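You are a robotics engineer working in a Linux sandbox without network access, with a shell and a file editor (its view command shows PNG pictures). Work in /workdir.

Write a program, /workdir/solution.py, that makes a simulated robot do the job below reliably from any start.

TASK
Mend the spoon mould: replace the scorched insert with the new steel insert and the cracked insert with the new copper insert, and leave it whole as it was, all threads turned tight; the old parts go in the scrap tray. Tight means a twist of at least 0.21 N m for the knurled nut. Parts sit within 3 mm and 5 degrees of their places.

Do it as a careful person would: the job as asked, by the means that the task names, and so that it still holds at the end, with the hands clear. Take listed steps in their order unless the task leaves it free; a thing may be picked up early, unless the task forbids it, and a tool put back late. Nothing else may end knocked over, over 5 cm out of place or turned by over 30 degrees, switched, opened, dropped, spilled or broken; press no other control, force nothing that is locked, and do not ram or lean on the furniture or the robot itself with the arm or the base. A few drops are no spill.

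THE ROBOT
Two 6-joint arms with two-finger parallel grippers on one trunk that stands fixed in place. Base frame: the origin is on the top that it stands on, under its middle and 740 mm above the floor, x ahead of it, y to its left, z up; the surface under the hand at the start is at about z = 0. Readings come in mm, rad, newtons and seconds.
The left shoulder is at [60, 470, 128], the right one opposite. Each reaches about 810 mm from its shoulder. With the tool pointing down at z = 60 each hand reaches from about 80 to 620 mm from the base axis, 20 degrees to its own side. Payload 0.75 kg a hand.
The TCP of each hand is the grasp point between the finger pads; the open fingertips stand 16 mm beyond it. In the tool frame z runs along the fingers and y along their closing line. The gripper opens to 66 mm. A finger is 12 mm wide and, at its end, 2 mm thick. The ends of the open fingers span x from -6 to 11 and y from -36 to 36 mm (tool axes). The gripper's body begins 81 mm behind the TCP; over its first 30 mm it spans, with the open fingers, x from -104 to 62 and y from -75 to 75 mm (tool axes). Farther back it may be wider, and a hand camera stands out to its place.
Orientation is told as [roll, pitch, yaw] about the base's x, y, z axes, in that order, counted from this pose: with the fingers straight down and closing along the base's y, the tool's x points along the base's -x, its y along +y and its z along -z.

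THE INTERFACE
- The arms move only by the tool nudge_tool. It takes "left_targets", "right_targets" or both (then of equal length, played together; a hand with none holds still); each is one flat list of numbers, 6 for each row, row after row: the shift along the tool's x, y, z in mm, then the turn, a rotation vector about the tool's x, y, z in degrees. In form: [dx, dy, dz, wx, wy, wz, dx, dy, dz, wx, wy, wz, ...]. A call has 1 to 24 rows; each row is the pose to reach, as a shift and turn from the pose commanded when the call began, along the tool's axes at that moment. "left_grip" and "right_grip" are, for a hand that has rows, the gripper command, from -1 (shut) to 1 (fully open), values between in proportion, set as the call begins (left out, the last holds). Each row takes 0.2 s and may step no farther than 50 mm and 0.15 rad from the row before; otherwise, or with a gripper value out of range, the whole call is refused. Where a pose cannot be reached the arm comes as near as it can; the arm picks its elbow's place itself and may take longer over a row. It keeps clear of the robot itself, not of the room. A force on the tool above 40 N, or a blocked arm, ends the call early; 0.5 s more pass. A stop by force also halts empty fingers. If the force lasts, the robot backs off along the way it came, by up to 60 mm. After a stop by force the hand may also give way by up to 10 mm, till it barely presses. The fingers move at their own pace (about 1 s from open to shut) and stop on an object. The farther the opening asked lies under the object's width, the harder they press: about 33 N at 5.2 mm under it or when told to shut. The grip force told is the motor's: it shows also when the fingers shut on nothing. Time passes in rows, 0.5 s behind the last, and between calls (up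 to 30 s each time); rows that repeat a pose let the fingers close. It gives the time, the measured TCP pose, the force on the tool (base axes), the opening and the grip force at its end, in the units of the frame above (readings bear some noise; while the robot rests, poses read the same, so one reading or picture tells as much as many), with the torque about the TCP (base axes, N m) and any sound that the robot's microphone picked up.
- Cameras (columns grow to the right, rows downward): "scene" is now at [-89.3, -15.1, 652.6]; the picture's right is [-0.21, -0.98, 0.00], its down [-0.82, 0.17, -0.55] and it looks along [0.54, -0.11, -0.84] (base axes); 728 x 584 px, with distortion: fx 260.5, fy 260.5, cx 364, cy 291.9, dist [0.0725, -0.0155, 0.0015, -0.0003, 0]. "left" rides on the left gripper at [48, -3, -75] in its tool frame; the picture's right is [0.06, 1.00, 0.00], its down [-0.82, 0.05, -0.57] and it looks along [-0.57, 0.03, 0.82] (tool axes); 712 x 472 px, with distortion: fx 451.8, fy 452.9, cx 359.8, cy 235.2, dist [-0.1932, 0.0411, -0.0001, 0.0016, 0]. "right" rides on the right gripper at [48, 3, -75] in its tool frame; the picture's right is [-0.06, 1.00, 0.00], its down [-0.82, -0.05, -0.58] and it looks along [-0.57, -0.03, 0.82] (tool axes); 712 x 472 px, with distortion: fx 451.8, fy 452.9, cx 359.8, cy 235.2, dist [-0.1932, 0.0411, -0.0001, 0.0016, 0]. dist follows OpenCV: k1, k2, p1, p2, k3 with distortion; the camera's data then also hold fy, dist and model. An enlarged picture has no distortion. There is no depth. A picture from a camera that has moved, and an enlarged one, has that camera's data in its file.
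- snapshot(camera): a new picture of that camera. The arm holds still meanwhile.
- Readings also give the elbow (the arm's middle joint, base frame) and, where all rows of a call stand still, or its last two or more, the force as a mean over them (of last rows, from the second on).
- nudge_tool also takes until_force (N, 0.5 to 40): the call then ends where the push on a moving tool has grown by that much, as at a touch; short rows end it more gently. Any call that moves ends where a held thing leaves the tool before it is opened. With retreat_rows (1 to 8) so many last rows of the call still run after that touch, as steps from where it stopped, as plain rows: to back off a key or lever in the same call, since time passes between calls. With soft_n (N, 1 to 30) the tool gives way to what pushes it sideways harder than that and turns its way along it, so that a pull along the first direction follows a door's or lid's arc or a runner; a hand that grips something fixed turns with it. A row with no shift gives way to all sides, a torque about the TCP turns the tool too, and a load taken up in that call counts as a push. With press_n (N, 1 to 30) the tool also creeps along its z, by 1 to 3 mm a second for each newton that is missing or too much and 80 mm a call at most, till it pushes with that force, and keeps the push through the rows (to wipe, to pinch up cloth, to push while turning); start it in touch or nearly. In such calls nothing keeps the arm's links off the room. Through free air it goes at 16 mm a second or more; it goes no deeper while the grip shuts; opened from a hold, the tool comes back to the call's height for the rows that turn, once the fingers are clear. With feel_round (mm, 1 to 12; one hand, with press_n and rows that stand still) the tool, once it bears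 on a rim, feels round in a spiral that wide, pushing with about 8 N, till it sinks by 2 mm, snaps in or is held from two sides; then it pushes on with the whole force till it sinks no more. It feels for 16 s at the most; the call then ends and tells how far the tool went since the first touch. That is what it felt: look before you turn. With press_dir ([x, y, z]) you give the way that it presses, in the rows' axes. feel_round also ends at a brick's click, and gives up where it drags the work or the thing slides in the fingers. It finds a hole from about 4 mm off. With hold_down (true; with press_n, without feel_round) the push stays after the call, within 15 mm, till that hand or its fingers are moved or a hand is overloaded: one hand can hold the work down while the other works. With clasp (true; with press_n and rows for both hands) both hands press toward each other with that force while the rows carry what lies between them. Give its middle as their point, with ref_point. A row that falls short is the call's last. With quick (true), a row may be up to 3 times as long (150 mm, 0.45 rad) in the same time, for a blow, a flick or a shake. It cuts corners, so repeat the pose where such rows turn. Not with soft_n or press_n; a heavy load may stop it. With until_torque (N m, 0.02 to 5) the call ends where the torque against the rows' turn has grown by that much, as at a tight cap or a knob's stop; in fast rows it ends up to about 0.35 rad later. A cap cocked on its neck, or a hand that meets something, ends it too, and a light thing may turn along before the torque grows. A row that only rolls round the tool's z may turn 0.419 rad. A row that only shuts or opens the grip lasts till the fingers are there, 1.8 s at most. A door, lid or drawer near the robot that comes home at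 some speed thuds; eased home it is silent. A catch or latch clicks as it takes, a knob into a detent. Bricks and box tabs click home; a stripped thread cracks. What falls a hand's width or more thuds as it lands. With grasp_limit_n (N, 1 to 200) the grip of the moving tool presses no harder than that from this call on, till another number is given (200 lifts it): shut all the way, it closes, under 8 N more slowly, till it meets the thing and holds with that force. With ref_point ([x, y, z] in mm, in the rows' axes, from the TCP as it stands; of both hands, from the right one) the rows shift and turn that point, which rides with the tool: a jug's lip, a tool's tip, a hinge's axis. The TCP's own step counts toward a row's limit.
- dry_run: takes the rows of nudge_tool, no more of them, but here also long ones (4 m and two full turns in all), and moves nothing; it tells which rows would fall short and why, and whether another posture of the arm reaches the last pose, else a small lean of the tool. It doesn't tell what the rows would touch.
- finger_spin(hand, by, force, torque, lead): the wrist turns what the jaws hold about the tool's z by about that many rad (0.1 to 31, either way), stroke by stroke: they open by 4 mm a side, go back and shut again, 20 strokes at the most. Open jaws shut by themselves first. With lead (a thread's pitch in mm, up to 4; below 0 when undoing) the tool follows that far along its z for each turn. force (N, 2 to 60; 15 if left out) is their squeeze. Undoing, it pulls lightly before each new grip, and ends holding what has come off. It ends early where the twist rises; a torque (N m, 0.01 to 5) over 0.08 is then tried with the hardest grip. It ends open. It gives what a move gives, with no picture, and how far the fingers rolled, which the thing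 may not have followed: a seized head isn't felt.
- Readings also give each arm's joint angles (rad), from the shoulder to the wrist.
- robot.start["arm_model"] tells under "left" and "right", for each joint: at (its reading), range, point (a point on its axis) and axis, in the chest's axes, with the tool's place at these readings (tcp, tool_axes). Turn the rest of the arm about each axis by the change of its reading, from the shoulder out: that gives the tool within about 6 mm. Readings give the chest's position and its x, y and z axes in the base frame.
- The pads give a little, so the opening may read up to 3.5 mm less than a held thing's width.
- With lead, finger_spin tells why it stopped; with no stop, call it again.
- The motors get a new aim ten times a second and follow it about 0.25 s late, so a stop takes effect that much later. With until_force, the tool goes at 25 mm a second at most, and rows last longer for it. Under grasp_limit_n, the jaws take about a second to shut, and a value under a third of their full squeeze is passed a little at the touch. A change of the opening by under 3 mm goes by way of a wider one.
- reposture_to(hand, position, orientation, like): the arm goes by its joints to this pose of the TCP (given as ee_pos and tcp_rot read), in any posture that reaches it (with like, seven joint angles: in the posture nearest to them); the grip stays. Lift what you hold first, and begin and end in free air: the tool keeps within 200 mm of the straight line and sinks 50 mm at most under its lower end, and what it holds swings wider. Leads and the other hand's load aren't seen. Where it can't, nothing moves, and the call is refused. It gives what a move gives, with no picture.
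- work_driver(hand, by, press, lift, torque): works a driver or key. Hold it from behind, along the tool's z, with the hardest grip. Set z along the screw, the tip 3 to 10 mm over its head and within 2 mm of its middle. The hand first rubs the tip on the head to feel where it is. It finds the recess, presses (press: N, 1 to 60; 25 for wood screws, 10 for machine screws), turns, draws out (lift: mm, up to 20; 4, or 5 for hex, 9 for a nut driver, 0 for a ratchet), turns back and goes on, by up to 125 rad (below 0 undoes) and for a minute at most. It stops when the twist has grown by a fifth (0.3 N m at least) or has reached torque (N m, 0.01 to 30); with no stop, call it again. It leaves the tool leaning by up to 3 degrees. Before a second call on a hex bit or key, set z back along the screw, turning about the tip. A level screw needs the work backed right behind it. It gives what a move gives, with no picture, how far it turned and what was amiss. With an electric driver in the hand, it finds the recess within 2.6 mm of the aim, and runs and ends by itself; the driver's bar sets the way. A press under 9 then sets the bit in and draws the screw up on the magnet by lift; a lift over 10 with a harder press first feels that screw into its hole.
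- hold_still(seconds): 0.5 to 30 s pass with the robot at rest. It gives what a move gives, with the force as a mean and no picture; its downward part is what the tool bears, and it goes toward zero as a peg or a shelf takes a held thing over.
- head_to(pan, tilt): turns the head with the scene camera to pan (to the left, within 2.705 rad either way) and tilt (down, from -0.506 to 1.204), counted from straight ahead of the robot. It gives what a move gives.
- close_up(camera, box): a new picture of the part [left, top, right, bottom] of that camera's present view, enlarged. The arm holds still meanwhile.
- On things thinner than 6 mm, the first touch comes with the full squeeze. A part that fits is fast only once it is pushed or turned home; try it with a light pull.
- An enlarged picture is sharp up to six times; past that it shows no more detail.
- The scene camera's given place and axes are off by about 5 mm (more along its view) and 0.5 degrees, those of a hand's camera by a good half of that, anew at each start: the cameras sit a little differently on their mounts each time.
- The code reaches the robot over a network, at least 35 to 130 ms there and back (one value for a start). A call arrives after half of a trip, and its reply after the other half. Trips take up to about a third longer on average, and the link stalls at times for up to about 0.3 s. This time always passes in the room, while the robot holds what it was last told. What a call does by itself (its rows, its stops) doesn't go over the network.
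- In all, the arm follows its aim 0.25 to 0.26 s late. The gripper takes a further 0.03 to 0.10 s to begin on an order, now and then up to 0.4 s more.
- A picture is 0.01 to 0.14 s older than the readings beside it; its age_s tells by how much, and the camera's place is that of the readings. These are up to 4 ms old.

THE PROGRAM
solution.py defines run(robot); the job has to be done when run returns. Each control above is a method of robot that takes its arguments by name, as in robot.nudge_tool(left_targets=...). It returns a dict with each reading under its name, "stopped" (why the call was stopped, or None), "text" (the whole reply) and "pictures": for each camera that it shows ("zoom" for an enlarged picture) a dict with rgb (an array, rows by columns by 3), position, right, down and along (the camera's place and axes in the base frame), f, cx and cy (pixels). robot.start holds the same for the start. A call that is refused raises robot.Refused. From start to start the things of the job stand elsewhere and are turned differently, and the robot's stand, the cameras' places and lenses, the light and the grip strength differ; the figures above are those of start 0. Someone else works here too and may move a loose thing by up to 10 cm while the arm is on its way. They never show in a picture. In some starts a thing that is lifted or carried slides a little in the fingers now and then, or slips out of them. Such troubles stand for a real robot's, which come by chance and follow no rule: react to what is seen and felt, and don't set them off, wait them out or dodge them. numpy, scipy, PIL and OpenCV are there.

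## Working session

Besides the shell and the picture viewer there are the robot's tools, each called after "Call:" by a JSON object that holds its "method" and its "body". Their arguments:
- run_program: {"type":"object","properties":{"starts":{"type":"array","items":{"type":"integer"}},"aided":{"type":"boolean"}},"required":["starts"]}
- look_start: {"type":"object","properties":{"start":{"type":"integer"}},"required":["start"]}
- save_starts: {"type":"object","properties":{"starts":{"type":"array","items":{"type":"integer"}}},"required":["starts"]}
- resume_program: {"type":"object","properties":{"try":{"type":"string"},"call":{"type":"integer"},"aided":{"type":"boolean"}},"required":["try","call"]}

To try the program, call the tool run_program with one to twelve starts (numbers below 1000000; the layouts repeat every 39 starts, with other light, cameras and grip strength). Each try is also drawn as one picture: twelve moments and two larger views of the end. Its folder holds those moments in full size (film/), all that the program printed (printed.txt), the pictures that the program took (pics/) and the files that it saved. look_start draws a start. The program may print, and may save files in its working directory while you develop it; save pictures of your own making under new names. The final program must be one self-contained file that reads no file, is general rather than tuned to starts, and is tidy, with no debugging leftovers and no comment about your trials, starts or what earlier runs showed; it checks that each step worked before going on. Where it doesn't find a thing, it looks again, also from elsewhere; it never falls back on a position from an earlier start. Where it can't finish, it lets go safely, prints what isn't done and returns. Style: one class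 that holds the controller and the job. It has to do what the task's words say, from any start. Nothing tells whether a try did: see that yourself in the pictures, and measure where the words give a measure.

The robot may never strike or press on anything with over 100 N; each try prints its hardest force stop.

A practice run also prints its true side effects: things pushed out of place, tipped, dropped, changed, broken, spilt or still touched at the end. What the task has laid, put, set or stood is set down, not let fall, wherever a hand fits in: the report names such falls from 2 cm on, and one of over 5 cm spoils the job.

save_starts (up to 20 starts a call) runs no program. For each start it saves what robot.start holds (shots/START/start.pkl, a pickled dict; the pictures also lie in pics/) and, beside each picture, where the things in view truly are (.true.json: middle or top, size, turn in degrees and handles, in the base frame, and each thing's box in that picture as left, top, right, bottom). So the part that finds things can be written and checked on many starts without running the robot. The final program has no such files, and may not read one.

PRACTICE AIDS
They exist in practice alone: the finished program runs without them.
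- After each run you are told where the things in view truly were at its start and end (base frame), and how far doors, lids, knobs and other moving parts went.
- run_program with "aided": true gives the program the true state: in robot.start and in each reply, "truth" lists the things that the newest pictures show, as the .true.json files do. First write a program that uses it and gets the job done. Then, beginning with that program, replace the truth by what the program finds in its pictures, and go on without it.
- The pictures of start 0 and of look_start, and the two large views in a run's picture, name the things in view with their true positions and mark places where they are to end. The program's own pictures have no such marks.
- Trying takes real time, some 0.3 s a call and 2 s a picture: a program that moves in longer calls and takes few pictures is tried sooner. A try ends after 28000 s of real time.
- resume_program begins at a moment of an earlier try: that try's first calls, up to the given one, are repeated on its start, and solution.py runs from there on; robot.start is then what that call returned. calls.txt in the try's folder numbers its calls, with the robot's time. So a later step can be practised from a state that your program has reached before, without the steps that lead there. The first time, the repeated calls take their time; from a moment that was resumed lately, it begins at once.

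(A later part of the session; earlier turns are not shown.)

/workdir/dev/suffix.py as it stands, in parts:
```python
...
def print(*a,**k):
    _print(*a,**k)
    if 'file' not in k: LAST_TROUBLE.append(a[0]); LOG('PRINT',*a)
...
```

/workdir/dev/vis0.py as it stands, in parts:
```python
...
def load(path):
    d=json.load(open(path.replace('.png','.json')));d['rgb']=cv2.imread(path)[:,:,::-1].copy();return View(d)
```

Call:
{"method": "run_program", "body": {"starts": [0,1,2,3,4,5,7,8,9,10,17,19], "aided": true}}

```text
start 0: the program ran to its end; ended at 1090 s after 820 calls; force stops 0; side effects: none; picture: runs/023_start0/film.png
truly, at the start (base frame, mm): mould bolster middle [307.0, -136.0, 45.0], turned -80.0 degrees; steel insert middle [464.0, 137.0, 11.0], turned 76.0 degrees; copper insert middle [172.0, 106.0, 15.0], turned -114.0 degrees; retainer frame middle [307.0, -136.0, 43.0], turned -80.0 degrees; sprue plate middle [307.0, -136.0, 63.0], turned -80.0 degrees; knurled nut middle [290.0, -35.0, 75.0], turned -80.0 degrees; knurled nut middle [324.0, -237.0, 75.0], turned -80.0 degrees; mould scrap top [301.0, -399.0, 10.0], turned -89.0 degrees; scrap tray middle [301.0, -399.0, 21.0], turned -89.0 degrees; red spoon case middle [367.0, 350.0, 10.0], turned 178.0 degrees; yellow spoon case middle [488.0, 310.0, 10.0], turned -174.0 degrees; green spoon case middle [627.0, 410.0, 10.0], turned 172.0 degrees; blue t-shirt middle [331.0, -700.0, 22.0], its own corners (two of the hem, then the upper outer ends) [[491.0, -810.0, 40.0], [221.0, -801.0, 34.0], [174.0, -678.0, 20.0], [469.0, -654.0, 36.0]], the middle of its top edge [297.0, -576.0, 44.0], 23% lying open; laundry basket middle [335.0, -700.0, 25.0], turned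 -90.0 degrees; mould leaflet middle [509.0, -171.0, 133.0], turned -90.0 degrees; service board middle [298.0, -164.0, 3.0], turned -89.0 degrees
truly, at the end (base frame, mm): mould bolster middle [307.0, -135.0, 45.0], turned -81.0 degrees; copper insert middle [315.0, -178.0, 39.0], turned -81.0 degrees; retainer frame middle [308.0, -135.0, 43.0], turned -81.0 degrees; sprue plate middle [308.0, -136.0, 63.0], turned -80.0 degrees; knurled nut middle [291.0, -35.0, 75.0], turned -127.0 degrees; knurled nut middle [324.0, -236.0, 75.0], turned -162.0 degrees; scorched insert middle [268.0, -400.0, 21.0], turned -89.0 degrees; cracked insert middle [334.0, -399.0, 21.0], turned -89.0 degrees; mould scrap top [302.0, -399.0, 10.0], turned -89.0 degrees; scrap tray middle [302.0, -399.0, 21.0], turned -89.0 degrees; red spoon case middle [367.0, 350.0, 10.0], turned 178.0 degrees; yellow spoon case middle [488.0, 310.0, 10.0], turned -174.0 degrees; blue t-shirt middle [331.0, -700.0, 22.0], its own corners (two of the hem, then the upper outer ends) [[491.0, -810.0, 40.0], [221.0, -801.0, 34.0], [174.0, -678.0, 20.0], [469.0, -654.0, 36.0]], the middle of its top edge [297.0, -576.0, 44.0], 23% lying open; laundry basket middle [335.0, -700.0, 25.0], turned -90.0 degrees; service board middle [298.0, -164.0, 3.0], turned -89.0 degrees; mould leaflet middle [509.0, -171.0, 133.0], turned -90.0 degrees
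The mould is mended.
calls 820 clock 1088.8 real 2027

start 1: the program ran to its end; ended at 1118 s after 911 calls; force stops 0; side effects: none; picture: runs/023_start1/film.png
truly, at the start (base frame, mm): mould bolster middle [294.0, -140.0, 45.0], turned -99.0 degrees; steel insert middle [214.0, 147.0, 17.0], turned 175.0 degrees; copper insert middle [255.0, 50.0, 17.0], turned -130.0 degrees; retainer frame middle [294.0, -140.0, 43.0], turned -99.0 degrees; sprue plate middle [294.0, -140.0, 63.0], turned -99.0 degrees; knurled nut middle [311.0, -40.0, 75.0], turned -99.0 degrees; knurled nut middle [278.0, -241.0, 75.0], turned -99.0 degrees; mould scrap top [289.0, -359.0, 10.0], turned -93.0 degrees; scrap tray middle [289.0, -359.0, 21.0], turned -93.0 degrees; red spoon case middle [367.0, 350.0, 10.0], turned 178.0 degrees; mould leaflet middle [544.0, -265.0, 133.0], turned -86.0 degrees; yellow spoon case middle [488.0, 310.0, 10.0], turned -174.0 degrees; green spoon case middle [627.0, 410.0, 10.0], turned 172.0 degrees; service board middle [301.0, -124.0, 3.0], turned -93.0 degrees; blue t-shirt middle [331.0, -700.0, 22.0], its own corners (two of the hem, then the upper outer ends) [[491.0, -810.0, 40.0], [221.0, -801.0, 34.0], [174.0, -678.0, 20.0], [469.0, -654.0, 36.0]], the middle of its top edge [297.0, -576.0, 44.0], 23% lying open; laundry basket middle [335.0, -700.0, 25.0], turned -90.0 degrees
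truly, at the end (base frame, mm): mould bolster middle [295.0, -139.0, 45.0], turned -99.0 degrees; steel insert middle [302.0, -96.0, 39.0], turned -99.0 degrees; copper insert middle [288.0, -181.0, 39.0], turned -99.0 degrees; retainer frame middle [296.0, -138.0, 43.0], turned -99.0 degrees; sprue plate middle [296.0, -138.0, 63.0], turned -99.0 degrees; knurled nut middle [312.0, -39.0, 75.0], turned 67.0 degrees; knurled nut middle [279.0, -240.0, 75.0], turned 155.0 degrees; scorched insert middle [258.0, -356.0, 21.0], turned -92.0 degrees; cracked insert middle [322.0, -359.0, 21.0], turned -92.0 degrees; mould scrap top [290.0, -358.0, 10.0], turned -93.0 degrees; scrap tray middle [290.0, -358.0, 21.0], turned -93.0 degrees; red spoon case middle [367.0, 350.0, 10.0], turned 178.0 degrees; yellow spoon case middle [488.0, 310.0, 10.0], turned -174.0 degrees; mould leaflet middle [544.0, -265.0, 133.0], turned -86.0 degrees; blue t-shirt middle [331.0, -700.0, 22.0], its own corners (two of the hem, then the upper outer ends) [[491.0, -810.0, 40.0], [221.0, -801.0, 34.0], [174.0, -678.0, 20.0], [469.0, -654.0, 36.0]], the middle of its top edge [297.0, -576.0, 44.0], 23% lying open; laundry basket middle [335.0, -700.0, 25.0], turned -90.0 degrees
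While fitting the copper insert: the right arm was stopped in row 8 (right hand): the held thing left the tool; the commanded pose is now the measured one.
The mould is mended.
calls 911 clock 1117.0 real 2268

start 2: the program ran to its end; ended at 1177 s after 876 calls; force stops 0; side effects: none; picture: runs/023_start2/film.png
truly, at the start (base frame, mm): mould bolster middle [284.0, -46.0, 45.0], turned -89.0 degrees; steel insert middle [132.0, 20.0, 11.0], turned -67.0 degrees; copper insert middle [317.0, 275.0, 15.0], turned -147.0 degrees; retainer frame middle [284.0, -46.0, 43.0], turned -89.0 degrees; sprue plate middle [284.0, -46.0, 63.0], turned -89.0 degrees; knurled nut middle [283.0, 56.0, 75.0], turned -89.0 degrees; knurled nut middle [286.0, -148.0, 75.0], turned -89.0 degrees; mould scrap top [299.0, -301.0, 10.0], turned -86.0 degrees; service board middle [281.0, -66.0, 3.0], turned -86.0 degrees; blue t-shirt middle [331.0, -651.0, 22.0], its own corners (two of the hem, then the upper outer ends) [[490.0, -760.0, 40.0], [221.0, -751.0, 34.0], [174.0, -628.0, 20.0], [469.0, -605.0, 36.0]], the middle of its top edge [296.0, -526.0, 44.0], 23% lying open; laundry basket middle [335.0, -650.0, 25.0], turned -90.0 degrees; scrap tray middle [299.0, -301.0, 21.0], turned -86.0 degrees; mould leaflet middle [556.0, -152.0, 133.0], turned -86.0 degrees; yellow spoon case middle [488.0, 360.0, 10.0], turned -174.0 degrees; red spoon case middle [367.0, 400.0, 10.0], turned 178.0 degrees
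truly, at the end (base frame, mm): mould bolster middle [285.0, -44.0, 45.0], turned -89.0 degrees; retainer frame middle [285.0, -44.0, 43.0], turned -89.0 degrees; sprue plate middle [285.0, -44.0, 63.0], turned -89.0 degrees; knurled nut middle [283.0, 58.0, 75.0], turned 8.0 degrees; knurled nut middle [286.0, -146.0, 75.0], turned -123.0 degrees; scorched insert middle [267.0, -303.0, 21.0], turned -86.0 degrees; cracked insert middle [331.0, -296.0, 21.0], turned -86.0 degrees; mould scrap top [299.0, -299.0, 10.0], turned -86.0 degrees; red spoon case middle [367.0, 400.0, 10.0], turned 178.0 degrees; scrap tray middle [299.0, -299.0, 21.0], turned -86.0 degrees; yellow spoon case middle [488.0, 360.0, 10.0], turned -174.0 degrees; blue t-shirt middle [331.0, -651.0, 22.0], its own corners (two of the hem, then the upper outer ends) [[490.0, -760.0, 40.0], [221.0, -751.0, 34.0], [174.0, -628.0, 20.0], [469.0, -605.0, 36.0]], the middle of its top edge [296.0, -526.0, 44.0], 23% lying open; laundry basket middle [335.0, -650.0, 25.0], turned -90.0 degrees; mould leaflet middle [556.0, -152.0, 133.0], turned -86.0 degrees; green spoon case middle [627.0, 460.0, 10.0], turned 172.0 degrees; service board middle [281.0, -65.0, 3.0], turned -86.0 degrees
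The mould is mended.
calls 876 clock 1175.5 real 2246

start 3: the program ran to its end; ended at 1032 s after 789 calls; force stops 0; side effects: none; picture: runs/023_start3/film.png
truly, at the start (base frame, mm): mould bolster middle [317.0, -106.0, 45.0], turned -81.0 degrees; steel insert middle [194.0, -172.0, 16.0], turned 176.0 degrees; copper insert middle [300.0, 142.0, 17.0], turned 50.0 degrees; retainer frame middle [317.0, -106.0, 43.0], turned -81.0 degrees; sprue plate middle [317.0, -106.0, 63.0], turned -81.0 degrees; knurled nut middle [302.0, -5.0, 75.0], turned -81.0 degrees; knurled nut middle [332.0, -207.0, 75.0], turned -81.0 degrees; mould scrap top [324.0, -349.0, 10.0], turned 16.0 degrees; scrap tray middle [324.0, -349.0, 21.0], turned 16.0 degrees; red spoon case middle [367.0, 350.0, 10.0], turned 178.0 degrees; mould leaflet middle [544.0, -249.0, 133.0], turned -90.0 degrees; service board middle [306.0, -158.0, 3.0], turned -91.0 degrees; yellow spoon case middle [488.0, 310.0, 10.0], turned -174.0 degrees
truly, at the end (base frame, mm): mould bolster middle [317.0, -105.0, 45.0], turned -81.0 degrees; retainer frame middle [318.0, -105.0, 43.0], turned -82.0 degrees; sprue plate middle [318.0, -105.0, 63.0], turned -82.0 degrees; knurled nut middle [302.0, -4.0, 75.0], turned 14.0 degrees; knurled nut middle [333.0, -206.0, 75.0], turned 27.0 degrees; scorched insert middle [315.0, -319.0, 21.0], turned -163.0 degrees; cracked insert middle [335.0, -379.0, 21.0], turned -164.0 degrees; mould scrap top [324.0, -348.0, 10.0], turned 16.0 degrees; scrap tray middle [324.0, -348.0, 21.0], turned 16.0 degrees; red spoon case middle [367.0, 350.0, 10.0], turned 178.0 degrees; yellow spoon case middle [488.0, 310.0, 10.0],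 turned -174.0 degrees; mould leaflet middle [544.0, -249.0, 133.0], turned -90.0 degrees; blue t-shirt middle [331.0, -700.0, 22.0], its own corners (two of the hem, then the upper outer ends) [[491.0, -810.0, 40.0], [221.0, -801.0, 34.0], [174.0, -678.0, 20.0], [469.0, -654.0, 36.0]], the middle of its top edge [297.0, -576.0, 44.0], 23% lying open; laundry basket middle [335.0, -700.0, 25.0], turned -90.0 degrees; service board middle [306.0, -157.0, 3.0], turned -91.0 degrees; green spoon case middle [627.0, 410.0, 10.0], turned 172.0 degrees
While tightening the right nut: the left arm did not get where it was sent.
The mould is mended.
calls 789 clock 1030.5 real 2022

start 4: the program ran to its end; ended at 1220 s after 1132 calls; force stops 1, the hardest at 40 N; side effects: none; picture: runs/023_start4/film.png
truly, at the start (base frame, mm): mould bolster middle [308.0, -42.0, 45.0], turned -97.0 degrees; steel insert middle [346.0, 193.0, 17.0], turned -174.0 degrees; copper insert middle [148.0, -83.0, 15.0], turned -23.0 degrees; retainer frame middle [308.0, -42.0, 43.0], turned -97.0 degrees; sprue plate middle [308.0, -42.0, 63.0], turned -97.0 degrees; knurled nut middle [320.0, 59.0, 75.0], turned -97.0 degrees; knurled nut middle [295.0, -144.0, 75.0], turned -97.0 degrees; mould scrap top [249.0, -326.0, 10.0], turned -97.0 degrees; service board middle [278.0, -92.0, 3.0], turned -97.0 degrees; blue t-shirt middle [331.0, -651.0, 22.0], its own corners (two of the hem, then the upper outer ends) [[490.0, -760.0, 40.0], [221.0, -751.0, 34.0], [174.0, -628.0, 20.0], [469.0, -605.0, 36.0]], the middle of its top edge [296.0, -526.0, 44.0], 23% lying open; laundry basket middle [335.0, -650.0, 25.0], turned -90.0 degrees; scrap tray middle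 [249.0, -326.0, 21.0], turned -97.0 degrees; mould leaflet middle [546.0, -217.0, 133.0], turned -94.0 degrees; red spoon case middle [367.0, 400.0, 10.0], turned 178.0 degrees; yellow spoon case middle [488.0, 360.0, 10.0], turned -174.0 degrees
truly, at the end (base frame, mm): mould bolster middle [308.0, -42.0, 45.0], turned -97.0 degrees; steel insert middle [313.0, 1.0, 39.0], turned -97.0 degrees; copper insert middle [303.0, -85.0, 39.0], turned -97.0 degrees; retainer frame middle [305.0, -41.0, 82.0], turned -99.0 degrees; sprue plate middle [118.0, -101.0, 13.0], turned -91.0 degrees; knurled nut middle [247.0, 130.0, 15.0], turned 56.0 degrees; knurled nut middle [318.0, -222.0, 15.0], turned -91.0 degrees; scorched insert middle [216.0, -320.0, 21.0], turned -98.0 degrees; cracked insert middle [279.0, -328.0, 21.0], turned -97.0 degrees; mould scrap top [250.0, -325.0, 10.0], turned -97.0 degrees; service board middle [278.0, -92.0, 3.0], turned -97.0 degrees; scrap tray middle [250.0, -325.0, 21.0], turned -97.0 degrees; blue t-shirt middle [331.0, -651.0, 22.0], its own corners (two of the hem, then the upper outer ends) [[490.0, -760.0, 40.0], [221.0, -751.0, 34.0], [174.0, -628.0, 20.0], [469.0, -605.0, 36.0]], the middle of its top edge [296.0, -526.0, 44.0], 23% lying open; laundry basket middle [335.0, -650.0, 25.0], turned -90.0 degrees; mould leaflet middle [546.0, -217.0, 133.0], turned -94.0 degrees; red spoon case middle [367.0, 400.0, 10.0], turned 178.0 degrees
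While fitting the retainer frame: the retainer frame does not go into its seat.
While fitting the retainer frame: the retainer frame does not go into its seat.
While fitting the retainer frame: the right arm was stopped in row 2 (right hand): the force on the tool passed its limit at 40 N (the readings are from after the stop); the commanded pose is now the measured one.
While fitting the retainer frame: the right arm was stopped in row 5 (right hand): the held thing left the tool; the commanded pose is now the measured one.
While fitting the retainer frame: the retainer frame is not found.
Not done: fitting the retainer frame, fitting the sprue plate, fitting the left nut, fitting the right nut, running the left nut down, running the right nut down, turning the right nut snug, tightening the left nut, tightening the right nut, the last check
calls 1132 clock 1220.2 real 2279

start 5: the program ran to its end; ended at 1174 s after 872 calls; force stops 0; side effects: none; picture: runs/023_start5/film.png
truly, at the start (base frame, mm): mould bolster middle [300.0, -137.0, 45.0], turned -85.0 degrees; steel insert middle [266.0, 207.0, 16.0], turned -116.0 degrees; copper insert middle [387.0, 72.0, 17.0], turned -168.0 degrees; retainer frame middle [300.0, -137.0, 43.0], turned -85.0 degrees; sprue plate middle [300.0, -137.0, 63.0], turned -85.0 degrees; knurled nut middle [292.0, -35.0, 75.0], turned -85.0 degrees; knurled nut middle [308.0, -238.0, 75.0], turned -85.0 degrees; mould scrap top [294.0, -356.0, 10.0], turned -89.0 degrees; scrap tray middle [294.0, -356.0, 21.0], turned -89.0 degrees; red spoon case middle [367.0, 350.0, 10.0], turned 178.0 degrees; yellow spoon case middle [488.0, 310.0, 10.0], turned -174.0 degrees; blue t-shirt middle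 [331.0, -701.0, 22.0], its own corners (two of the hem, then the upper outer ends) [[490.0, -810.0, 40.0], [221.0, -801.0, 34.0], [174.0, -678.0, 20.0], [469.0, -655.0, 36.0]], the middle of its top edge [296.0, -576.0, 44.0], 23% lying open; green spoon case middle [627.0, 410.0, 10.0], turned 172.0 degrees; laundry basket middle [335.0, -700.0, 25.0], turned -90.0 degrees
truly, at the end (base frame, mm): mould bolster middle [300.0, -137.0, 45.0], turned -85.0 degrees; steel insert middle [297.0, -94.0, 39.0], turned -85.0 degrees; copper insert middle [304.0, -180.0, 39.0], turned -85.0 degrees; retainer frame middle [301.0, -137.0, 43.0], turned -85.0 degrees; sprue plate middle [300.0, -138.0, 63.0], turned -85.0 degrees; knurled nut middle [292.0, -36.0, 75.0], turned 3.0 degrees; knurled nut middle [308.0, -239.0, 75.0], turned -66.0 degrees; scorched insert middle [260.0, -357.0, 21.0], turned -89.0 degrees; cracked insert middle [319.0, -356.0, 21.0], turned -90.0 degrees; mould scrap top [294.0, -356.0, 10.0], turned -89.0 degrees; scrap tray middle [294.0, -356.0, 21.0], turned -89.0 degrees; red spoon case middle [367.0, 350.0, 10.0], turned 178.0 degrees; yellow spoon case middle [488.0, 310.0, 10.0], turned -174.0 degrees; blue t-shirt middle [331.0, -701.0, 22.0], its own corners (two of the hem, then the upper outer ends) [[490.0, -810.0, 40.0], [221.0, -801.0, 34.0], [174.0, -678.0, 20.0], [469.0, -655.0, 36.0]], the middle of its top edge [296.0, -576.0, 44.0], 23% lying open; laundry basket middle [335.0, -700.0, 25.0], turned -90.0 degrees; service board middle [290.0, -121.0, 3.0], turned -89.0 degrees
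While fitting the steel insert: the steel insert is not where it was.
The mould is mended.
calls 872 clock 1173.0 real 2087

start 7: the program ran to its end; ended at 1249 s after 1027 calls; force stops 0; side effects: none; picture: runs/023_start7/film.png
truly, at the start (base frame, mm): mould bolster middle [254.0, -105.0, 45.0], turned -98.0 degrees; steel insert middle [385.0, 19.0, 17.0], turned -18.0 degrees; copper insert middle [368.0, -64.0, 17.0], turned 93.0 degrees; retainer frame middle [254.0, -105.0, 43.0], turned -98.0 degrees; sprue plate middle [254.0, -105.0, 63.0], turned -98.0 degrees; knurled nut middle [268.0, -3.0, 75.0], turned -98.0 degrees; knurled nut middle [241.0, -206.0, 75.0], turned -98.0 degrees; mould scrap top [261.0, -362.0, 10.0], turned -97.0 degrees; red spoon case middle [367.0, 400.0, 10.0], turned 178.0 degrees; yellow spoon case middle [488.0, 360.0, 10.0], turned -174.0 degrees; scrap tray middle [261.0, -362.0, 21.0], turned -97.0 degrees; blue t-shirt middle [331.0, -651.0, 22.0], its own corners (two of the hem, then the upper outer ends) [[490.0, -760.0, 40.0], [221.0, -751.0, 34.0], [174.0, -628.0, 20.0], [469.0, -605.0, 36.0]], the middle of its top edge [296.0, -526.0, 44.0], 23% lying open; laundry basket middle [335.0, -650.0, 25.0], turned -90.0 degrees; green spoon case middle [627.0, 460.0, 10.0], turned 172.0 degrees; service board middle [288.0, -129.0, 3.0], turned -97.0 degrees
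truly, at the end (base frame, mm): mould bolster middle [255.0, -104.0, 45.0], turned -98.0 degrees; steel insert middle [261.0, -62.0, 39.0], turned -98.0 degrees; retainer frame middle [256.0, -104.0, 43.0], turned -98.0 degrees; sprue plate middle [256.0, -104.0, 63.0], turned -98.0 degrees; knurled nut middle [269.0, -3.0, 75.0], turned 34.0 degrees; knurled nut middle [241.0, -205.0, 75.0], turned -3.0 degrees; scorched insert middle [229.0, -354.0, 21.0], turned -97.0 degrees; cracked insert middle [293.0, -359.0, 21.0], turned -97.0 degrees; mould scrap top [262.0, -362.0, 10.0], turned -97.0 degrees; red spoon case middle [367.0, 400.0, 10.0], turned 178.0 degrees; scrap tray middle [262.0, -362.0, 21.0], turned -97.0 degrees; yellow spoon case middle [488.0, 360.0, 10.0], turned -174.0 degrees; blue t-shirt middle [331.0, -651.0, 22.0], its own corners (two of the hem, then the upper outer ends) [[490.0, -760.0, 40.0], [221.0, -751.0, 34.0], [174.0, -628.0, 20.0], [469.0, -605.0, 36.0]], the middle of its top edge [296.0, -526.0, 44.0], 23% lying open; laundry basket middle [335.0, -650.0, 25.0], turned -90.0 degrees; service board middle [289.0, -128.0, 3.0], turned -97.0 degrees; green spoon case middle [627.0, 460.0, 10.0], turned 172.0 degrees
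While fitting the retainer frame: the retainer frame does not go into its seat.
The mould is mended.
calls 1027 clock 1247.8 real 2352

start 8: the program ran to its end; ended at 1171 s after 862 calls; force stops 0; side effects: none; picture: runs/023_start8/film.png
truly, at the start (base frame, mm): mould bolster middle [309.0, -76.0, 45.0], turned -77.0 degrees; steel insert middle [292.0, 218.0, 15.0], turned 68.0 degrees; copper insert middle [162.0, -60.0, 11.0], turned -4.0 degrees; retainer frame middle [309.0, -76.0, 43.0], turned -77.0 degrees; sprue plate middle [309.0, -76.0, 63.0], turned -77.0 degrees; knurled nut middle [286.0, 24.0, 75.0], turned -77.0 degrees; knurled nut middle [331.0, -175.0, 75.0], turned -77.0 degrees; mould scrap top [324.0, -315.0, 10.0], turned 69.0 degrees; service board middle [307.0, -114.0, 3.0], turned -89.0 degrees; scrap tray middle [324.0, -315.0, 21.0], turned 69.0 degrees; mould leaflet middle [555.0, -128.0, 133.0], turned -89.0 degrees; red spoon case middle [367.0, 350.0, 10.0], turned 178.0 degrees; yellow spoon case middle [488.0, 310.0, 10.0], turned -174.0 degrees
truly, at the end (base frame, mm): mould bolster middle [308.0, -75.0, 45.0], turned -77.0 degrees; retainer frame middle [308.0, -74.0, 43.0], turned -77.0 degrees; sprue plate middle [308.0, -74.0, 63.0], turned -77.0 degrees; knurled nut middle [285.0, 25.0, 75.0], turned 46.0 degrees; knurled nut middle [331.0, -174.0, 75.0], turned -10.0 degrees; scorched insert middle [294.0, -301.0, 21.0], turned -111.0 degrees; cracked insert middle [353.0, -323.0, 21.0], turned -111.0 degrees; mould scrap top [324.0, -314.0, 10.0], turned 69.0 degrees; scrap tray middle [324.0, -314.0, 21.0], turned 69.0 degrees; red spoon case middle [367.0, 350.0, 10.0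], turned 178.0 degrees; blue t-shirt middle [331.0, -700.0, 22.0], its own corners (two of the hem, then the upper outer ends) [[491.0, -810.0, 40.0], [221.0, -801.0, 34.0], [174.0, -678.0, 20.0], [469.0, -654.0, 36.0]], the middle of its top edge [297.0, -576.0, 44.0], 23% lying open; yellow spoon case middle [488.0, 310.0, 10.0], turned -174.0 degrees; laundry basket middle [335.0, -700.0, 25.0], turned -90.0 degrees; service board middle [307.0, -113.0, 3.0], turned -89.0 degrees; green spoon case middle [627.0, 410.0, 10.0], turned 172.0 degrees; mould leaflet middle [555.0, -128.0, 133.0], turned -89.0 degrees
While fitting the copper insert: the copper insert is not where it was.
While running the left nut down: the left nut does not sit right.
While tightening the right nut: the left arm did not get where it was sent.
While tightening the right nut: the left arm did not get where it was sent.
While tightening the right nut: the left arm did not get where it was sent.
While tightening the right nut: the left arm did not get where it was sent.
While tightening the right nut: the left arm did not get where it was sent.
Not done: tightening the right nut, the last check
calls 862 clock 1171.0 real 2088

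start 9: the program ran to its end; ended at 1216 s after 882 calls; force stops 0; side effects: none; picture: runs/023_start9/film.png
truly, at the start (base frame, mm): mould bolster middle [292.0, -84.0, 45.0], turned -100.0 degrees; steel insert middle [197.0, 169.0, 15.0], turned -120.0 degrees; copper insert middle [400.0, 169.0, 17.0], turned 154.0 degrees; retainer frame middle [292.0, -84.0, 43.0], turned -100.0 degrees; sprue plate middle [292.0, -84.0, 63.0], turned -100.0 degrees; knurled nut middle [310.0, 17.0, 75.0], turned -100.0 degrees; knurled nut middle [274.0, -184.0, 75.0], turned -100.0 degrees; mould scrap top [293.0, -373.0, 10.0], turned -91.0 degrees; scrap tray middle [293.0, -373.0, 21.0], turned -91.0 degrees; red spoon case middle [367.0, 350.0, 10.0], turned 178.0 degrees; yellow spoon case middle [488.0, 310.0, 10.0], turned -174.0 degrees; mould leaflet middle [534.0, -176.0, 133.0], turned -86.0 degrees; green spoon case middle [627.0, 410.0, 10.0], turned 172.0 degrees; service board middle [299.0, -138.0, 3.0], turned -91.0 degrees; blue t-shirt middle [331.0, -701.0, 22.0], its own corners (two of the hem, then the upper outer ends) [[490.0, -810.0, 40.0], [221.0, -801.0, 34.0], [174.0, -678.0, 20.0], [469.0, -655.0, 36.0]], the middle of its top edge [296.0, -576.0, 44.0], 23% lying open; laundry basket middle [335.0, -700.0, 25.0], turned -90.0 degrees
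truly, at the end (base frame, mm): mould bolster middle [291.0, -84.0, 45.0], turned -100.0 degrees; retainer frame middle [292.0, -84.0, 43.0], turned -100.0 degrees; sprue plate middle [291.0, -84.0, 63.0], turned -100.0 degrees; knurled nut middle [309.0, 17.0, 75.0], turned -22.0 degrees; knurled nut middle [274.0, -184.0, 75.0], turned 61.0 degrees; scorched insert middle [259.0, -373.0, 21.0], turned -92.0 degrees; cracked insert middle [325.0, -373.0, 21.0], turned -91.0 degrees; mould scrap top [292.0, -373.0, 10.0], turned -91.0 degrees; scrap tray middle [292.0, -373.0, 21.0], turned -91.0 degrees; red spoon case middle [367.0, 350.0, 10.0], turned 178.0 degrees; yellow spoon case middle [488.0, 310.0, 10.0], turned -174.0 degrees; blue t-shirt middle [331.0, -701.0, 22.0], its own corners (two of the hem, then the upper outer ends) [[490.0, -810.0, 40.0], [221.0, -801.0, 34.0], [174.0, -678.0, 20.0], [469.0, -655.0, 36.0]], the middle of its top edge [296.0, -576.0, 44.0], 23% lying open; laundry basket middle [335.0, -700.0, 25.0], turned -90.0 degrees; service board middle [298.0, -138.0, 3.0], turned -91.0 degrees; mould leaflet middle [534.0, -176.0, 133.0], turned -86.0 degrees; green spoon case middle [627.0, 410.0, 10.0], turned 172.0 degrees
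While fitting the copper insert: the fingers did not close on the copper insert.
While tightening the right nut: the left arm did not get where it was sent.
The mould is mended.
calls 882 clock 1214.7 real 2198

start 10: the program ran to its end; ended at 1099 s after 822 calls; force stops 0; side effects: none; picture: runs/023_start10/film.png
truly, at the start (base frame, mm): mould bolster middle [315.0, -163.0, 45.0], turned -96.0 degrees; steel insert middle [211.0, -89.0, 17.0], turned 110.0 degrees; copper insert middle [317.0, 37.0, 17.0], turned 143.0 degrees; retainer frame middle [315.0, -163.0, 43.0], turned -96.0 degrees; sprue plate middle [315.0, -163.0, 63.0], turned -96.0 degrees; knurled nut middle [325.0, -62.0, 75.0], turned -96.0 degrees; knurled nut middle [306.0, -265.0, 75.0], turned -96.0 degrees; mould scrap top [279.0, -408.0, 10.0], turned -95.0 degrees; scrap tray middle [279.0, -408.0, 21.0], turned -95.0 degrees; red spoon case middle [367.0, 350.0, 10.0], turned 178.0 degrees; yellow spoon case middle [488.0, 310.0, 10.0], turned -174.0 degrees; green spoon case middle [627.0, 410.0, 10.0], turned 172.0 degrees; service board middle [301.0, -174.0, 3.0], turned -95.0 degrees; blue t-shirt middle [331.0, -700.0, 22.0], its own corners (two of the hem, then the upper outer ends) [[491.0, -810.0, 40.0], [221.0, -801.0, 34.0], [174.0, -678.0, 20.0], [469.0, -654.0, 36.0]], the middle of its top edge [297.0, -576.0, 44.0], 23% lying open; laundry basket middle [335.0, -700.0, 25.0], turned -90.0 degrees; mould leaflet middle [542.0, -67.0, 133.0], turned -90.0 degrees
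truly, at the end (base frame, mm): mould bolster middle [317.0, -162.0, 45.0], turned -96.0 degrees; steel insert middle [321.0, -118.0, 39.0], turned -96.0 degrees; copper insert middle [313.0, -204.0, 39.0], turned -95.0 degrees; retainer frame middle [317.0, -161.0, 43.0], turned -96.0 degrees; sprue plate middle [318.0, -161.0, 63.0], turned -96.0 degrees; knurled nut middle [327.0, -60.0, 75.0], turned -69.0 degrees; knurled nut middle [307.0, -263.0, 75.0], turned -103.0 degrees; scorched insert middle [248.0, -402.0, 21.0], turned -95.0 degrees; cracked insert middle [312.0, -408.0, 21.0], turned -95.0 degrees; mould scrap top [280.0, -406.0, 10.0], turned -95.0 degrees; scrap tray middle [280.0, -406.0, 21.0], turned -95.0 degrees; red spoon case middle [367.0, 350.0, 10.0], turned 178.0 degrees; yellow spoon case middle [488.0, 310.0, 10.0], turned -174.0 degrees; blue t-shirt middle [331.0, -700.0, 22.0], its own corners (two of the hem, then the upper outer ends) [[491.0, -810.0, 40.0], [221.0, -801.0, 34.0], [174.0, -678.0, 20.0], [469.0, -654.0, 36.0]], the middle of its top edge [297.0, -576.0, 44.0], 23% lying open; laundry basket middle [335.0, -700.0, 25.0], turned -90.0 degrees; service board middle [302.0, -172.0, 3.0], turned -95.0 degrees
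The mould is mended.
calls 822 clock 1097.4 real 2191

start 17: the program ran to its end; ended at 575 s after 398 calls; force stops 0; side effects: none; picture: runs/023_start17/film.png
truly, at the start (base frame, mm): mould bolster middle [264.0, -51.0, 45.0], turned -75.0 degrees; steel insert middle [279.0, 121.0, 17.0], turned -171.0 degrees; copper insert middle [373.0, 216.0, 16.0], turned 138.0 degrees; retainer frame middle [264.0, -51.0, 43.0], turned -75.0 degrees; sprue plate middle [264.0, -51.0, 63.0], turned -75.0 degrees; knurled nut middle [237.0, 47.0, 75.0], turned -75.0 degrees; knurled nut middle [291.0, -150.0, 75.0], turned -75.0 degrees; mould scrap top [273.0, -302.0, 10.0], turned -89.0 degrees; service board middle [268.0, -67.0, 3.0], turned -89.0 degrees; mould leaflet middle [492.0, -79.0, 133.0], turned -88.0 degrees; blue t-shirt middle [331.0, -651.0, 22.0], its own corners (two of the hem, then the upper outer ends) [[490.0, -760.0, 40.0], [221.0, -751.0, 34.0], [174.0, -628.0, 20.0], [469.0, -605.0, 36.0]], the middle of its top edge [296.0, -526.0, 44.0], 23% lying open; laundry basket middle [335.0, -650.0, 25.0], turned -90.0 degrees; scrap tray middle [273.0, -302.0, 21.0], turned -89.0 degrees; red spoon case middle [367.0, 400.0, 10.0], turned 178.0 degrees; yellow spoon case middle [488.0, 360.0, 10.0], turned -174.0 degrees
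truly, at the end (base frame, mm): mould bolster middle [264.0, -51.0, 46.0], turned -75.0 degrees; steel insert middle [253.0, -9.0, 39.0], turned -75.0 degrees; copper insert middle [374.0, 216.0, 16.0], turned 138.0 degrees; retainer frame middle [28.0, -203.0, 8.0], turned -90.0 degrees; sprue plate middle [123.0, -95.0, 13.0], turned -90.0 degrees; knurled nut middle [79.0, 159.0, 9.0], turned 116.0 degrees; knurled nut middle [121.0, -265.0, 9.0], turned -66.0 degrees; scorched insert middle [240.0, -302.0, 21.0], turned -89.0 degrees; cracked insert middle [305.0, -303.0, 21.0], turned -89.0 degrees; mould scrap top [273.0, -302.0, 10.0], turned -89.0 degrees; yellow spoon case middle [488.0, 360.0, 10.0], turned -174.0 degrees; red spoon case middle [367.0, 400.0, 10.0], turned 178.0 degrees; scrap tray middle [273.0, -302.0, 21.0], turned -89.0 degrees; blue t-shirt middle [331.0, -651.0, 22.0], its own corners (two of the hem, then the upper outer ends) [[490.0, -760.0, 40.0], [221.0, -751.0, 34.0], [174.0, -628.0, 20.0], [469.0, -605.0, 36.0]], the middle of its top edge [296.0, -526.0, 44.0], 23% lying open; laundry basket middle [335.0, -650.0, 25.0], turned -90.0 degrees; mould leaflet middle [492.0, -79.0, 133.0], turned -88.0 degrees
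While fitting the copper insert: the left arm did not get where it was sent.
While fitting the copper insert: row 1 steps farther than a row can; nothing moved.
While fitting the copper insert: row 1 steps farther than a row can; nothing moved.
While fitting the copper insert: row 1 steps farther than a row can; nothing moved.
While fitting the copper insert: row 1 steps farther than a row can; nothing moved.
Not done: fitting the copper insert, fitting the retainer frame, fitting the sprue plate, fitting the left nut, fitting the right nut, running the left nut down, running the right nut down, turning the right nut snug, tightening the left nut, tightening the right nut, the last check
calls 394 clock 574.8 real 1095

start 19: the program ran to its end; ended at 1385 s after 1210 calls; force stops 0; side effects: none; picture: runs/023_start19/film.png
truly, at the start (base frame, mm): mould bolster middle [306.0, -72.0, 45.0], turned -97.0 degrees; steel insert middle [128.0, -156.0, 11.0], turned -6.0 degrees; copper insert middle [408.0, 150.0, 17.0], turned -147.0 degrees; retainer frame middle [306.0, -72.0, 43.0], turned -97.0 degrees; sprue plate middle [306.0, -72.0, 63.0], turned -97.0 degrees; knurled nut middle [319.0, 29.0, 75.0], turned -97.0 degrees; knurled nut middle [292.0, -173.0, 75.0], turned -97.0 degrees; mould scrap top [304.0, -348.0, 10.0], turned -90.0 degrees; service board middle [306.0, -113.0, 3.0], turned -90.0 degrees; scrap tray middle [304.0, -348.0, 21.0], turned -90.0 degrees; mould leaflet middle [537.0, -144.0, 133.0], turned -86.0 degrees; red spoon case middle [367.0, 350.0, 10.0], turned 178.0 degrees; yellow spoon case middle [488.0, 310.0, 10.0], turned -174.0 degrees
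truly, at the end (base frame, mm): mould bolster middle [305.0, -71.0, 45.0], turned -97.0 degrees; retainer frame middle [305.0, -70.0, 43.0], turned -98.0 degrees; sprue plate middle [305.0, -70.0, 63.0], turned -97.0 degrees; knurled nut middle [319.0, 30.0, 75.0], turned -68.0 degrees; knurled nut middle [292.0, -172.0, 75.0], turned 42.0 degrees; scorched insert middle [270.0, -352.0, 21.0], turned -90.0 degrees; cracked insert middle [335.0, -352.0, 21.0], turned -90.0 degrees; mould scrap top [304.0, -347.0, 10.0], turned -90.0 degrees; scrap tray middle [304.0, -347.0, 21.0], turned -90.0 degrees; red spoon case middle [367.0, 350.0, 10.0], turned 178.0 degrees; yellow spoon case middle [488.0, 310.0, 10.0], turned -174.0 degrees; blue t-shirt middle [331.0, -700.0, 22.0], its own corners (two of the hem, then the upper outer ends) [[491.0, -810.0, 40.0], [221.0, -801.0, 34.0], [174.0, -678.0, 20.0], [469.0, -654.0, 36.0]], the middle of its top edge [297.0, -576.0, 44.0], 23% lying open; laundry basket middle [335.0, -700.0, 25.0], turned -90.0 degrees; service board middle [306.0, -112.0, 3.0], turned -90.0 degrees; mould leaflet middle [537.0, -144.0, 133.0], turned -86.0 degrees; green spoon case middle [627.0, 410.0, 10.0], turned 172.0 degrees
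While fitting the sprue plate: the sprue plate is not where it was.
While fitting the sprue plate: the sprue plate does not go into its seat.
The mould is mended.
calls 1210 clock 1383.5 real 2620
```

```bash
cd /workdir; for s in 0 1 2 3 4 5 7 8 9 10 17 19; do echo "== $s"; grep -E 'MOVED|SOUND|twist' runs/023_start$s/log.txt | cut -c1-170 | sed 's/, /,/g'; done
```

```text
== 0
 732   983 p133  twist [0.21,0.23,0.3,0.12,0.26,0.28,0.28,0.31]
 781  1044 p136  twist [0.25,0.26,0.28,0.38,0.27,0.37,0.37,0.35,0.4,0.41,0.43,0.38,0.51,0.48,0.5,0.48,0.51,0.54,0.57,0.6,0.61]
 814  1084 p139  twist [0.37,0.29,0.22,0.18,0.14,0.31,0.41,0.54,0.58,0.56,0.62]
== 1
 820  1012 p165  twist [0.13,0.23,0.26,0.13,0.28,0.29,0.29,0.31]
 873  1074 p168  twist [0.2,0.24,0.21,0.24,0.2,0.22,0.26,0.27,0.23,0.3,0.3,0.27,0.33,0.3,0.33,0.37,0.36,0.34,0.41,0.35,0.39,0.42,0.41,0.44,0.46,0
 905  1112 p171  twist [0.49,0.56,0.53,0.45,0.34,0.09]
== 2
 783  1067 p143  twist [0.52]
 849  1139 p146  twist [0.11,0.14,0.19,0.17,0.18,0.2,0.15,0.14,0.16,0.16,0.17,0.17,0.21,0.17,0.23,0.24,0.25,0.22,0.26,0.26,0.34,0.38,0.39,0.37,0.3
 870  1171 p149  twist [0.43,0.61]
== 3
 699   930 p129  twist [0.35]
 746   984 p132  twist [0.24,0.29,0.29,0.34,0.34,0.33,0.36,0.37,0.37,0.37,0.38,0.35,0.38,0.4,0.39,0.39,0.42,0.43,0.43,0.5,0.42,0.45,0.66]
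 747   989 p132  twist []
 783  1025 p140  twist [0.45,0.34,0.24,0.36,0.22,0.19]
== 4
== 5
 291   427 p59 MOVED steel insert [268.0,212.0,15.0] -118.0 -> [286.0,260.0,11.0] -120.0 tilt 0
 792  1067 p153  twist [0.38]
 838  1130 p156  twist [0.29,0.33,0.27,0.32,0.3,0.29,0.27,0.37,0.35,0.37,0.34,0.42,0.42,0.43,0.39,0.4,0.45,0.45,0.52,0.51,0.53,0.62]
 866  1168 p159  twist [0.57,0.53,0.52,0.18]
== 7
 944  1144 p192  twist [0.25,0.3,0.29,0.31]
 994  1207 p195  twist [0.23,0.26,0.24,0.24,0.25,0.28,0.26,0.3,0.25,0.26,0.32,0.29,0.33,0.33,0.31,0.39,0.4,0.4,0.4,0.39,0.44,0.43,0.49,0.51,0.5,0
1021  1243 p198  twist [0.44,0.39,0.17]
== 8
 436   602 p83 MOVED copper insert [145.0,-56.0,11.0] -60.0 -> [152.0,-9.0,11.0] -60.0 tilt 0
 441   612 p84 MOVED copper insert [152.0,-9.0,11.0] -60.0 -> [155.0,9.0,11.0] -60.0 tilt 0
 824  1121 p156  twist [0.2,0.2,0.19,0.21,0.23,0.31]
 853  1160 p159  twist [0.6,0.53,0.54,0.47,0.42,0.37,0.28]
 854  1164 p159  twist []
== 9
 796  1108 p144  twist [0.27,0.39]
 845  1170 p147  twist [0.21,0.25,0.22,0.28,0.31,0.27,0.32,0.3,0.32,0.35,0.37,0.34,0.38,0.4,0.38,0.4,0.42,0.41,0.45,0.49,0.54,0.55,0.62]
 846  1175 p147  twist []
 876  1210 p155  twist [0.57,0.76]
== 10
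 715   975 p135  twist [0.18,0.22,0.26,0.31]
 774  1044 p138  twist [0.18,0.19,0.23,0.19,0.26,0.26,0.31,0.33,0.33,0.32,0.31,0.37,0.36,0.41,0.4,0.32,0.38,0.35,0.4,0.35,0.38,0.38,0.4,0.38,0.39,
 816  1093 p141  twist [0.14,0.18,0.22,0.36,0.48,0.57,0.51,0.49,0.51,0.64]
== 17
== 19
 541   672 p107 MOVED sprue plate [164.0,-110.0,13.0] -91.0 -> [99.0,-94.0,13.0] -91.0 tilt 0
1117  1275 p246  twist [0.19,0.24,0.27,0.32]
1173  1340 p249  twist [0.26,0.23,0.23,0.2,0.27,0.23,0.28,0.27,0.28,0.3,0.28,0.32,0.33,0.32,0.34,0.36,0.39,0.35,0.39,0.4,0.47,0.48,0.53,0.55,0.56,
1204  1379 p252  twist [0.31,0.2,0.19,0.1,0.25,0.49,0.67]
```

```bash
cd /workdir; sed -n '/===== 10/,$p' runs/023_start17/log.txt | cut -c1-190 | head -12; python - <<'E'
import pickle,numpy as np
np.set_printoptions(suppress=True,precision=2)
for s,n0 in ((17,None),(8,None)):
    d=pickle.load(open(f'runs/023_start{s}/log.pkl','rb'))['log']
    print(s)
    for i,c in list(enumerate(d))[-(5 if s==17 else 16):]:
        if c[0]=='nudge_tool': print(i+1,[ (k,len(v)//6) for k,v in c[1].items() if 'targets' in k],c[2]['left_ee_pos'],c[2]['left_joint angles'],c[2]['left_wrist_force'],[l for l in c[2]['text'].split('\n') if not l.startswith(('left','right','chest','head','clock'))])
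E
```

```text
 387   559 p74 ===== 10 fitting the copper insert real 1080
 388   564 p74  travel right [ 300. -440.  220.] miss [ 0.5 -1.8 -2.1]
 390   571 p74 PRINT While fitting the copper insert: the left arm did not get where it was sent.
 390   571 p74 RECOVER ['While fitting the copper insert: the left arm did not get where it was sent.']
 391   572 p74 PRINT While fitting the copper insert: row 1 steps farther than a row can; nothing moved.
 391   572 p74 RECOVER ['While fitting the copper insert: row 1 steps farther than a row can; nothing moved.']
 392   573 p74 PRINT While fitting the copper insert: row 1 steps farther than a row can; nothing moved.
 392   573 p74 RECOVER ['While fitting the copper insert: row 1 steps farther than a row can; nothing moved.']
 393   574 p74 PRINT While fitting the copper insert: row 1 steps farther than a row can; nothing moved.
 393   574 p74 RECOVER ['While fitting the copper insert: row 1 steps farther than a row can; nothing moved.']
 394   575 p74 PRINT While fitting the copper insert: row 1 steps farther than a row can; nothing moved.
 394   575 p74 PRINT Not done: fitting the copper insert, fitting the retainer frame, fitting the sprue plate, fitting the left nut, fitting the right nut, running the left nut down, running
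17
390 [('left_targets', 5)] [388.7, 210.3, 130.5] [0.661, 0.288, 0.0, 1.515, 0.017, 1.414, 3.054] [-10.8, 7.6, -3.4] []
391 [('left_targets', 1)] [389.2, 210.1, 130.6] [0.66, 0.29, 0.0, 1.513, 0.017, 1.415, 3.056] [-10.4, 7.8, -3.2] []
392 [('left_targets', 1)] [389.6, 209.8, 130.7] [0.66, 0.29, 0.0, 1.511, 0.017, 1.415, 3.058] [-11.0, 7.9, -2.9] []
393 [('left_targets', 1)] [389.8, 209.8, 130.8] [0.66, 0.291, 0.0, 1.51, 0.017, 1.415, 3.058] [-8.9, 6.1, -2.6] []
394 [('left_targets', 1)] [389.9, 209.7, 130.9] [0.66, 0.291, 0.0, 1.51, 0.017, 1.415, 3.058] [-8.6, 6.0, -3.0] []
8
847 [('left_targets', 1)] [290.6, 29.5, 83.2] [1.1, 0.546, 0.0, 1.262, -0.03, 1.34, 1.754] [8.4, -11.6, -0.4] []
848 [('left_targets', 1)] [290.6, 29.4, 83.3] [1.101, 0.546, 0.0, 1.26, -0.03, 1.34, 1.752] [-3.0, 7.0, -2.2] []
849 [('left_targets', 1)] [290.6, 29.3, 83.4] [1.101, 0.546, 0.0, 1.26, -0.03, 1.34, 1.758] [-3.1, 5.1, -3.4] []
850 [('left_targets', 4)] [290.8, 29.2, 109.7] [1.101, 0.531, 0.0, 1.197, -0.03, 1.422, 1.763] [-1.4, 3.2, -7.4] []
851 [('left_targets', 24)] [282.6, 44.6, 141.6] [1.1, 0.443, 0.0, 1.234, -0.024, 1.47, -0.204] [6.7, -12.5, -0.4] []
852 [('left_targets', 1)] [283.4, 44.4, 145.5] [1.096, 0.443, 0.0, 1.222, -0.021, 1.48, -0.215] [-1.0, 1.7, -7.8] []
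854 [('left_targets', 17)] [273.6, 442.7, 223.7] [0.138, -0.489, 0.0, 2.051, -0.012, 1.56, 0.173] [5.3, -2.0, -1.8] []
855 [('left_targets', 1)] [273.2, 443.0, 224.3] [0.138, -0.492, 0.0, 2.053, -0.012, 1.56, 0.173] [7.0, -2.1, 0.0] []
856 [('left_targets', 1)] [274.2, 443.2, 224.4] [0.136, -0.492, 0.0, 2.051, -0.012, 1.557, 0.171] [-1.5, -1.0, 2.2] []
857 [('left_targets', 1)] [274.7, 443.6, 223.1] [0.133, -0.487, 0.0, 2.053, -0.012, 1.557, 0.168] [-2.3, -1.3, 1.0] []
858 [('left_targets', 1)] [274.7, 443.6, 223.0] [0.133, -0.487, 0.0, 2.053, -0.012, 1.557, 0.173] [0.6, 0.6, 4.3] []
859 [('left_targets', 1)] [274.7, 443.6, 222.9] [0.133, -0.487, 0.0, 2.053, -0.012, 1.557, 0.175] [0.6, 0.2, 3.1] []
860 [('left_targets', 1)] [274.6, 443.2, 222.8] [0.134, -0.487, 0.0, 2.053, -0.012, 1.555, 0.173] [0.9, 0.9, 3.7] []
861 [('left_targets', 1)] [274.6, 443.2, 222.7] [0.134, -0.487, 0.0, 2.053, -0.012, 1.555, 0.173] [0.6, 0.3, 3.3] []
862 [('left_targets', 1)] [274.8, 443.1, 222.5] [0.134, -0.487, 0.0, 2.053, -0.012, 1.555, 0.169] [1.2, -0.6, 4.0] []
```

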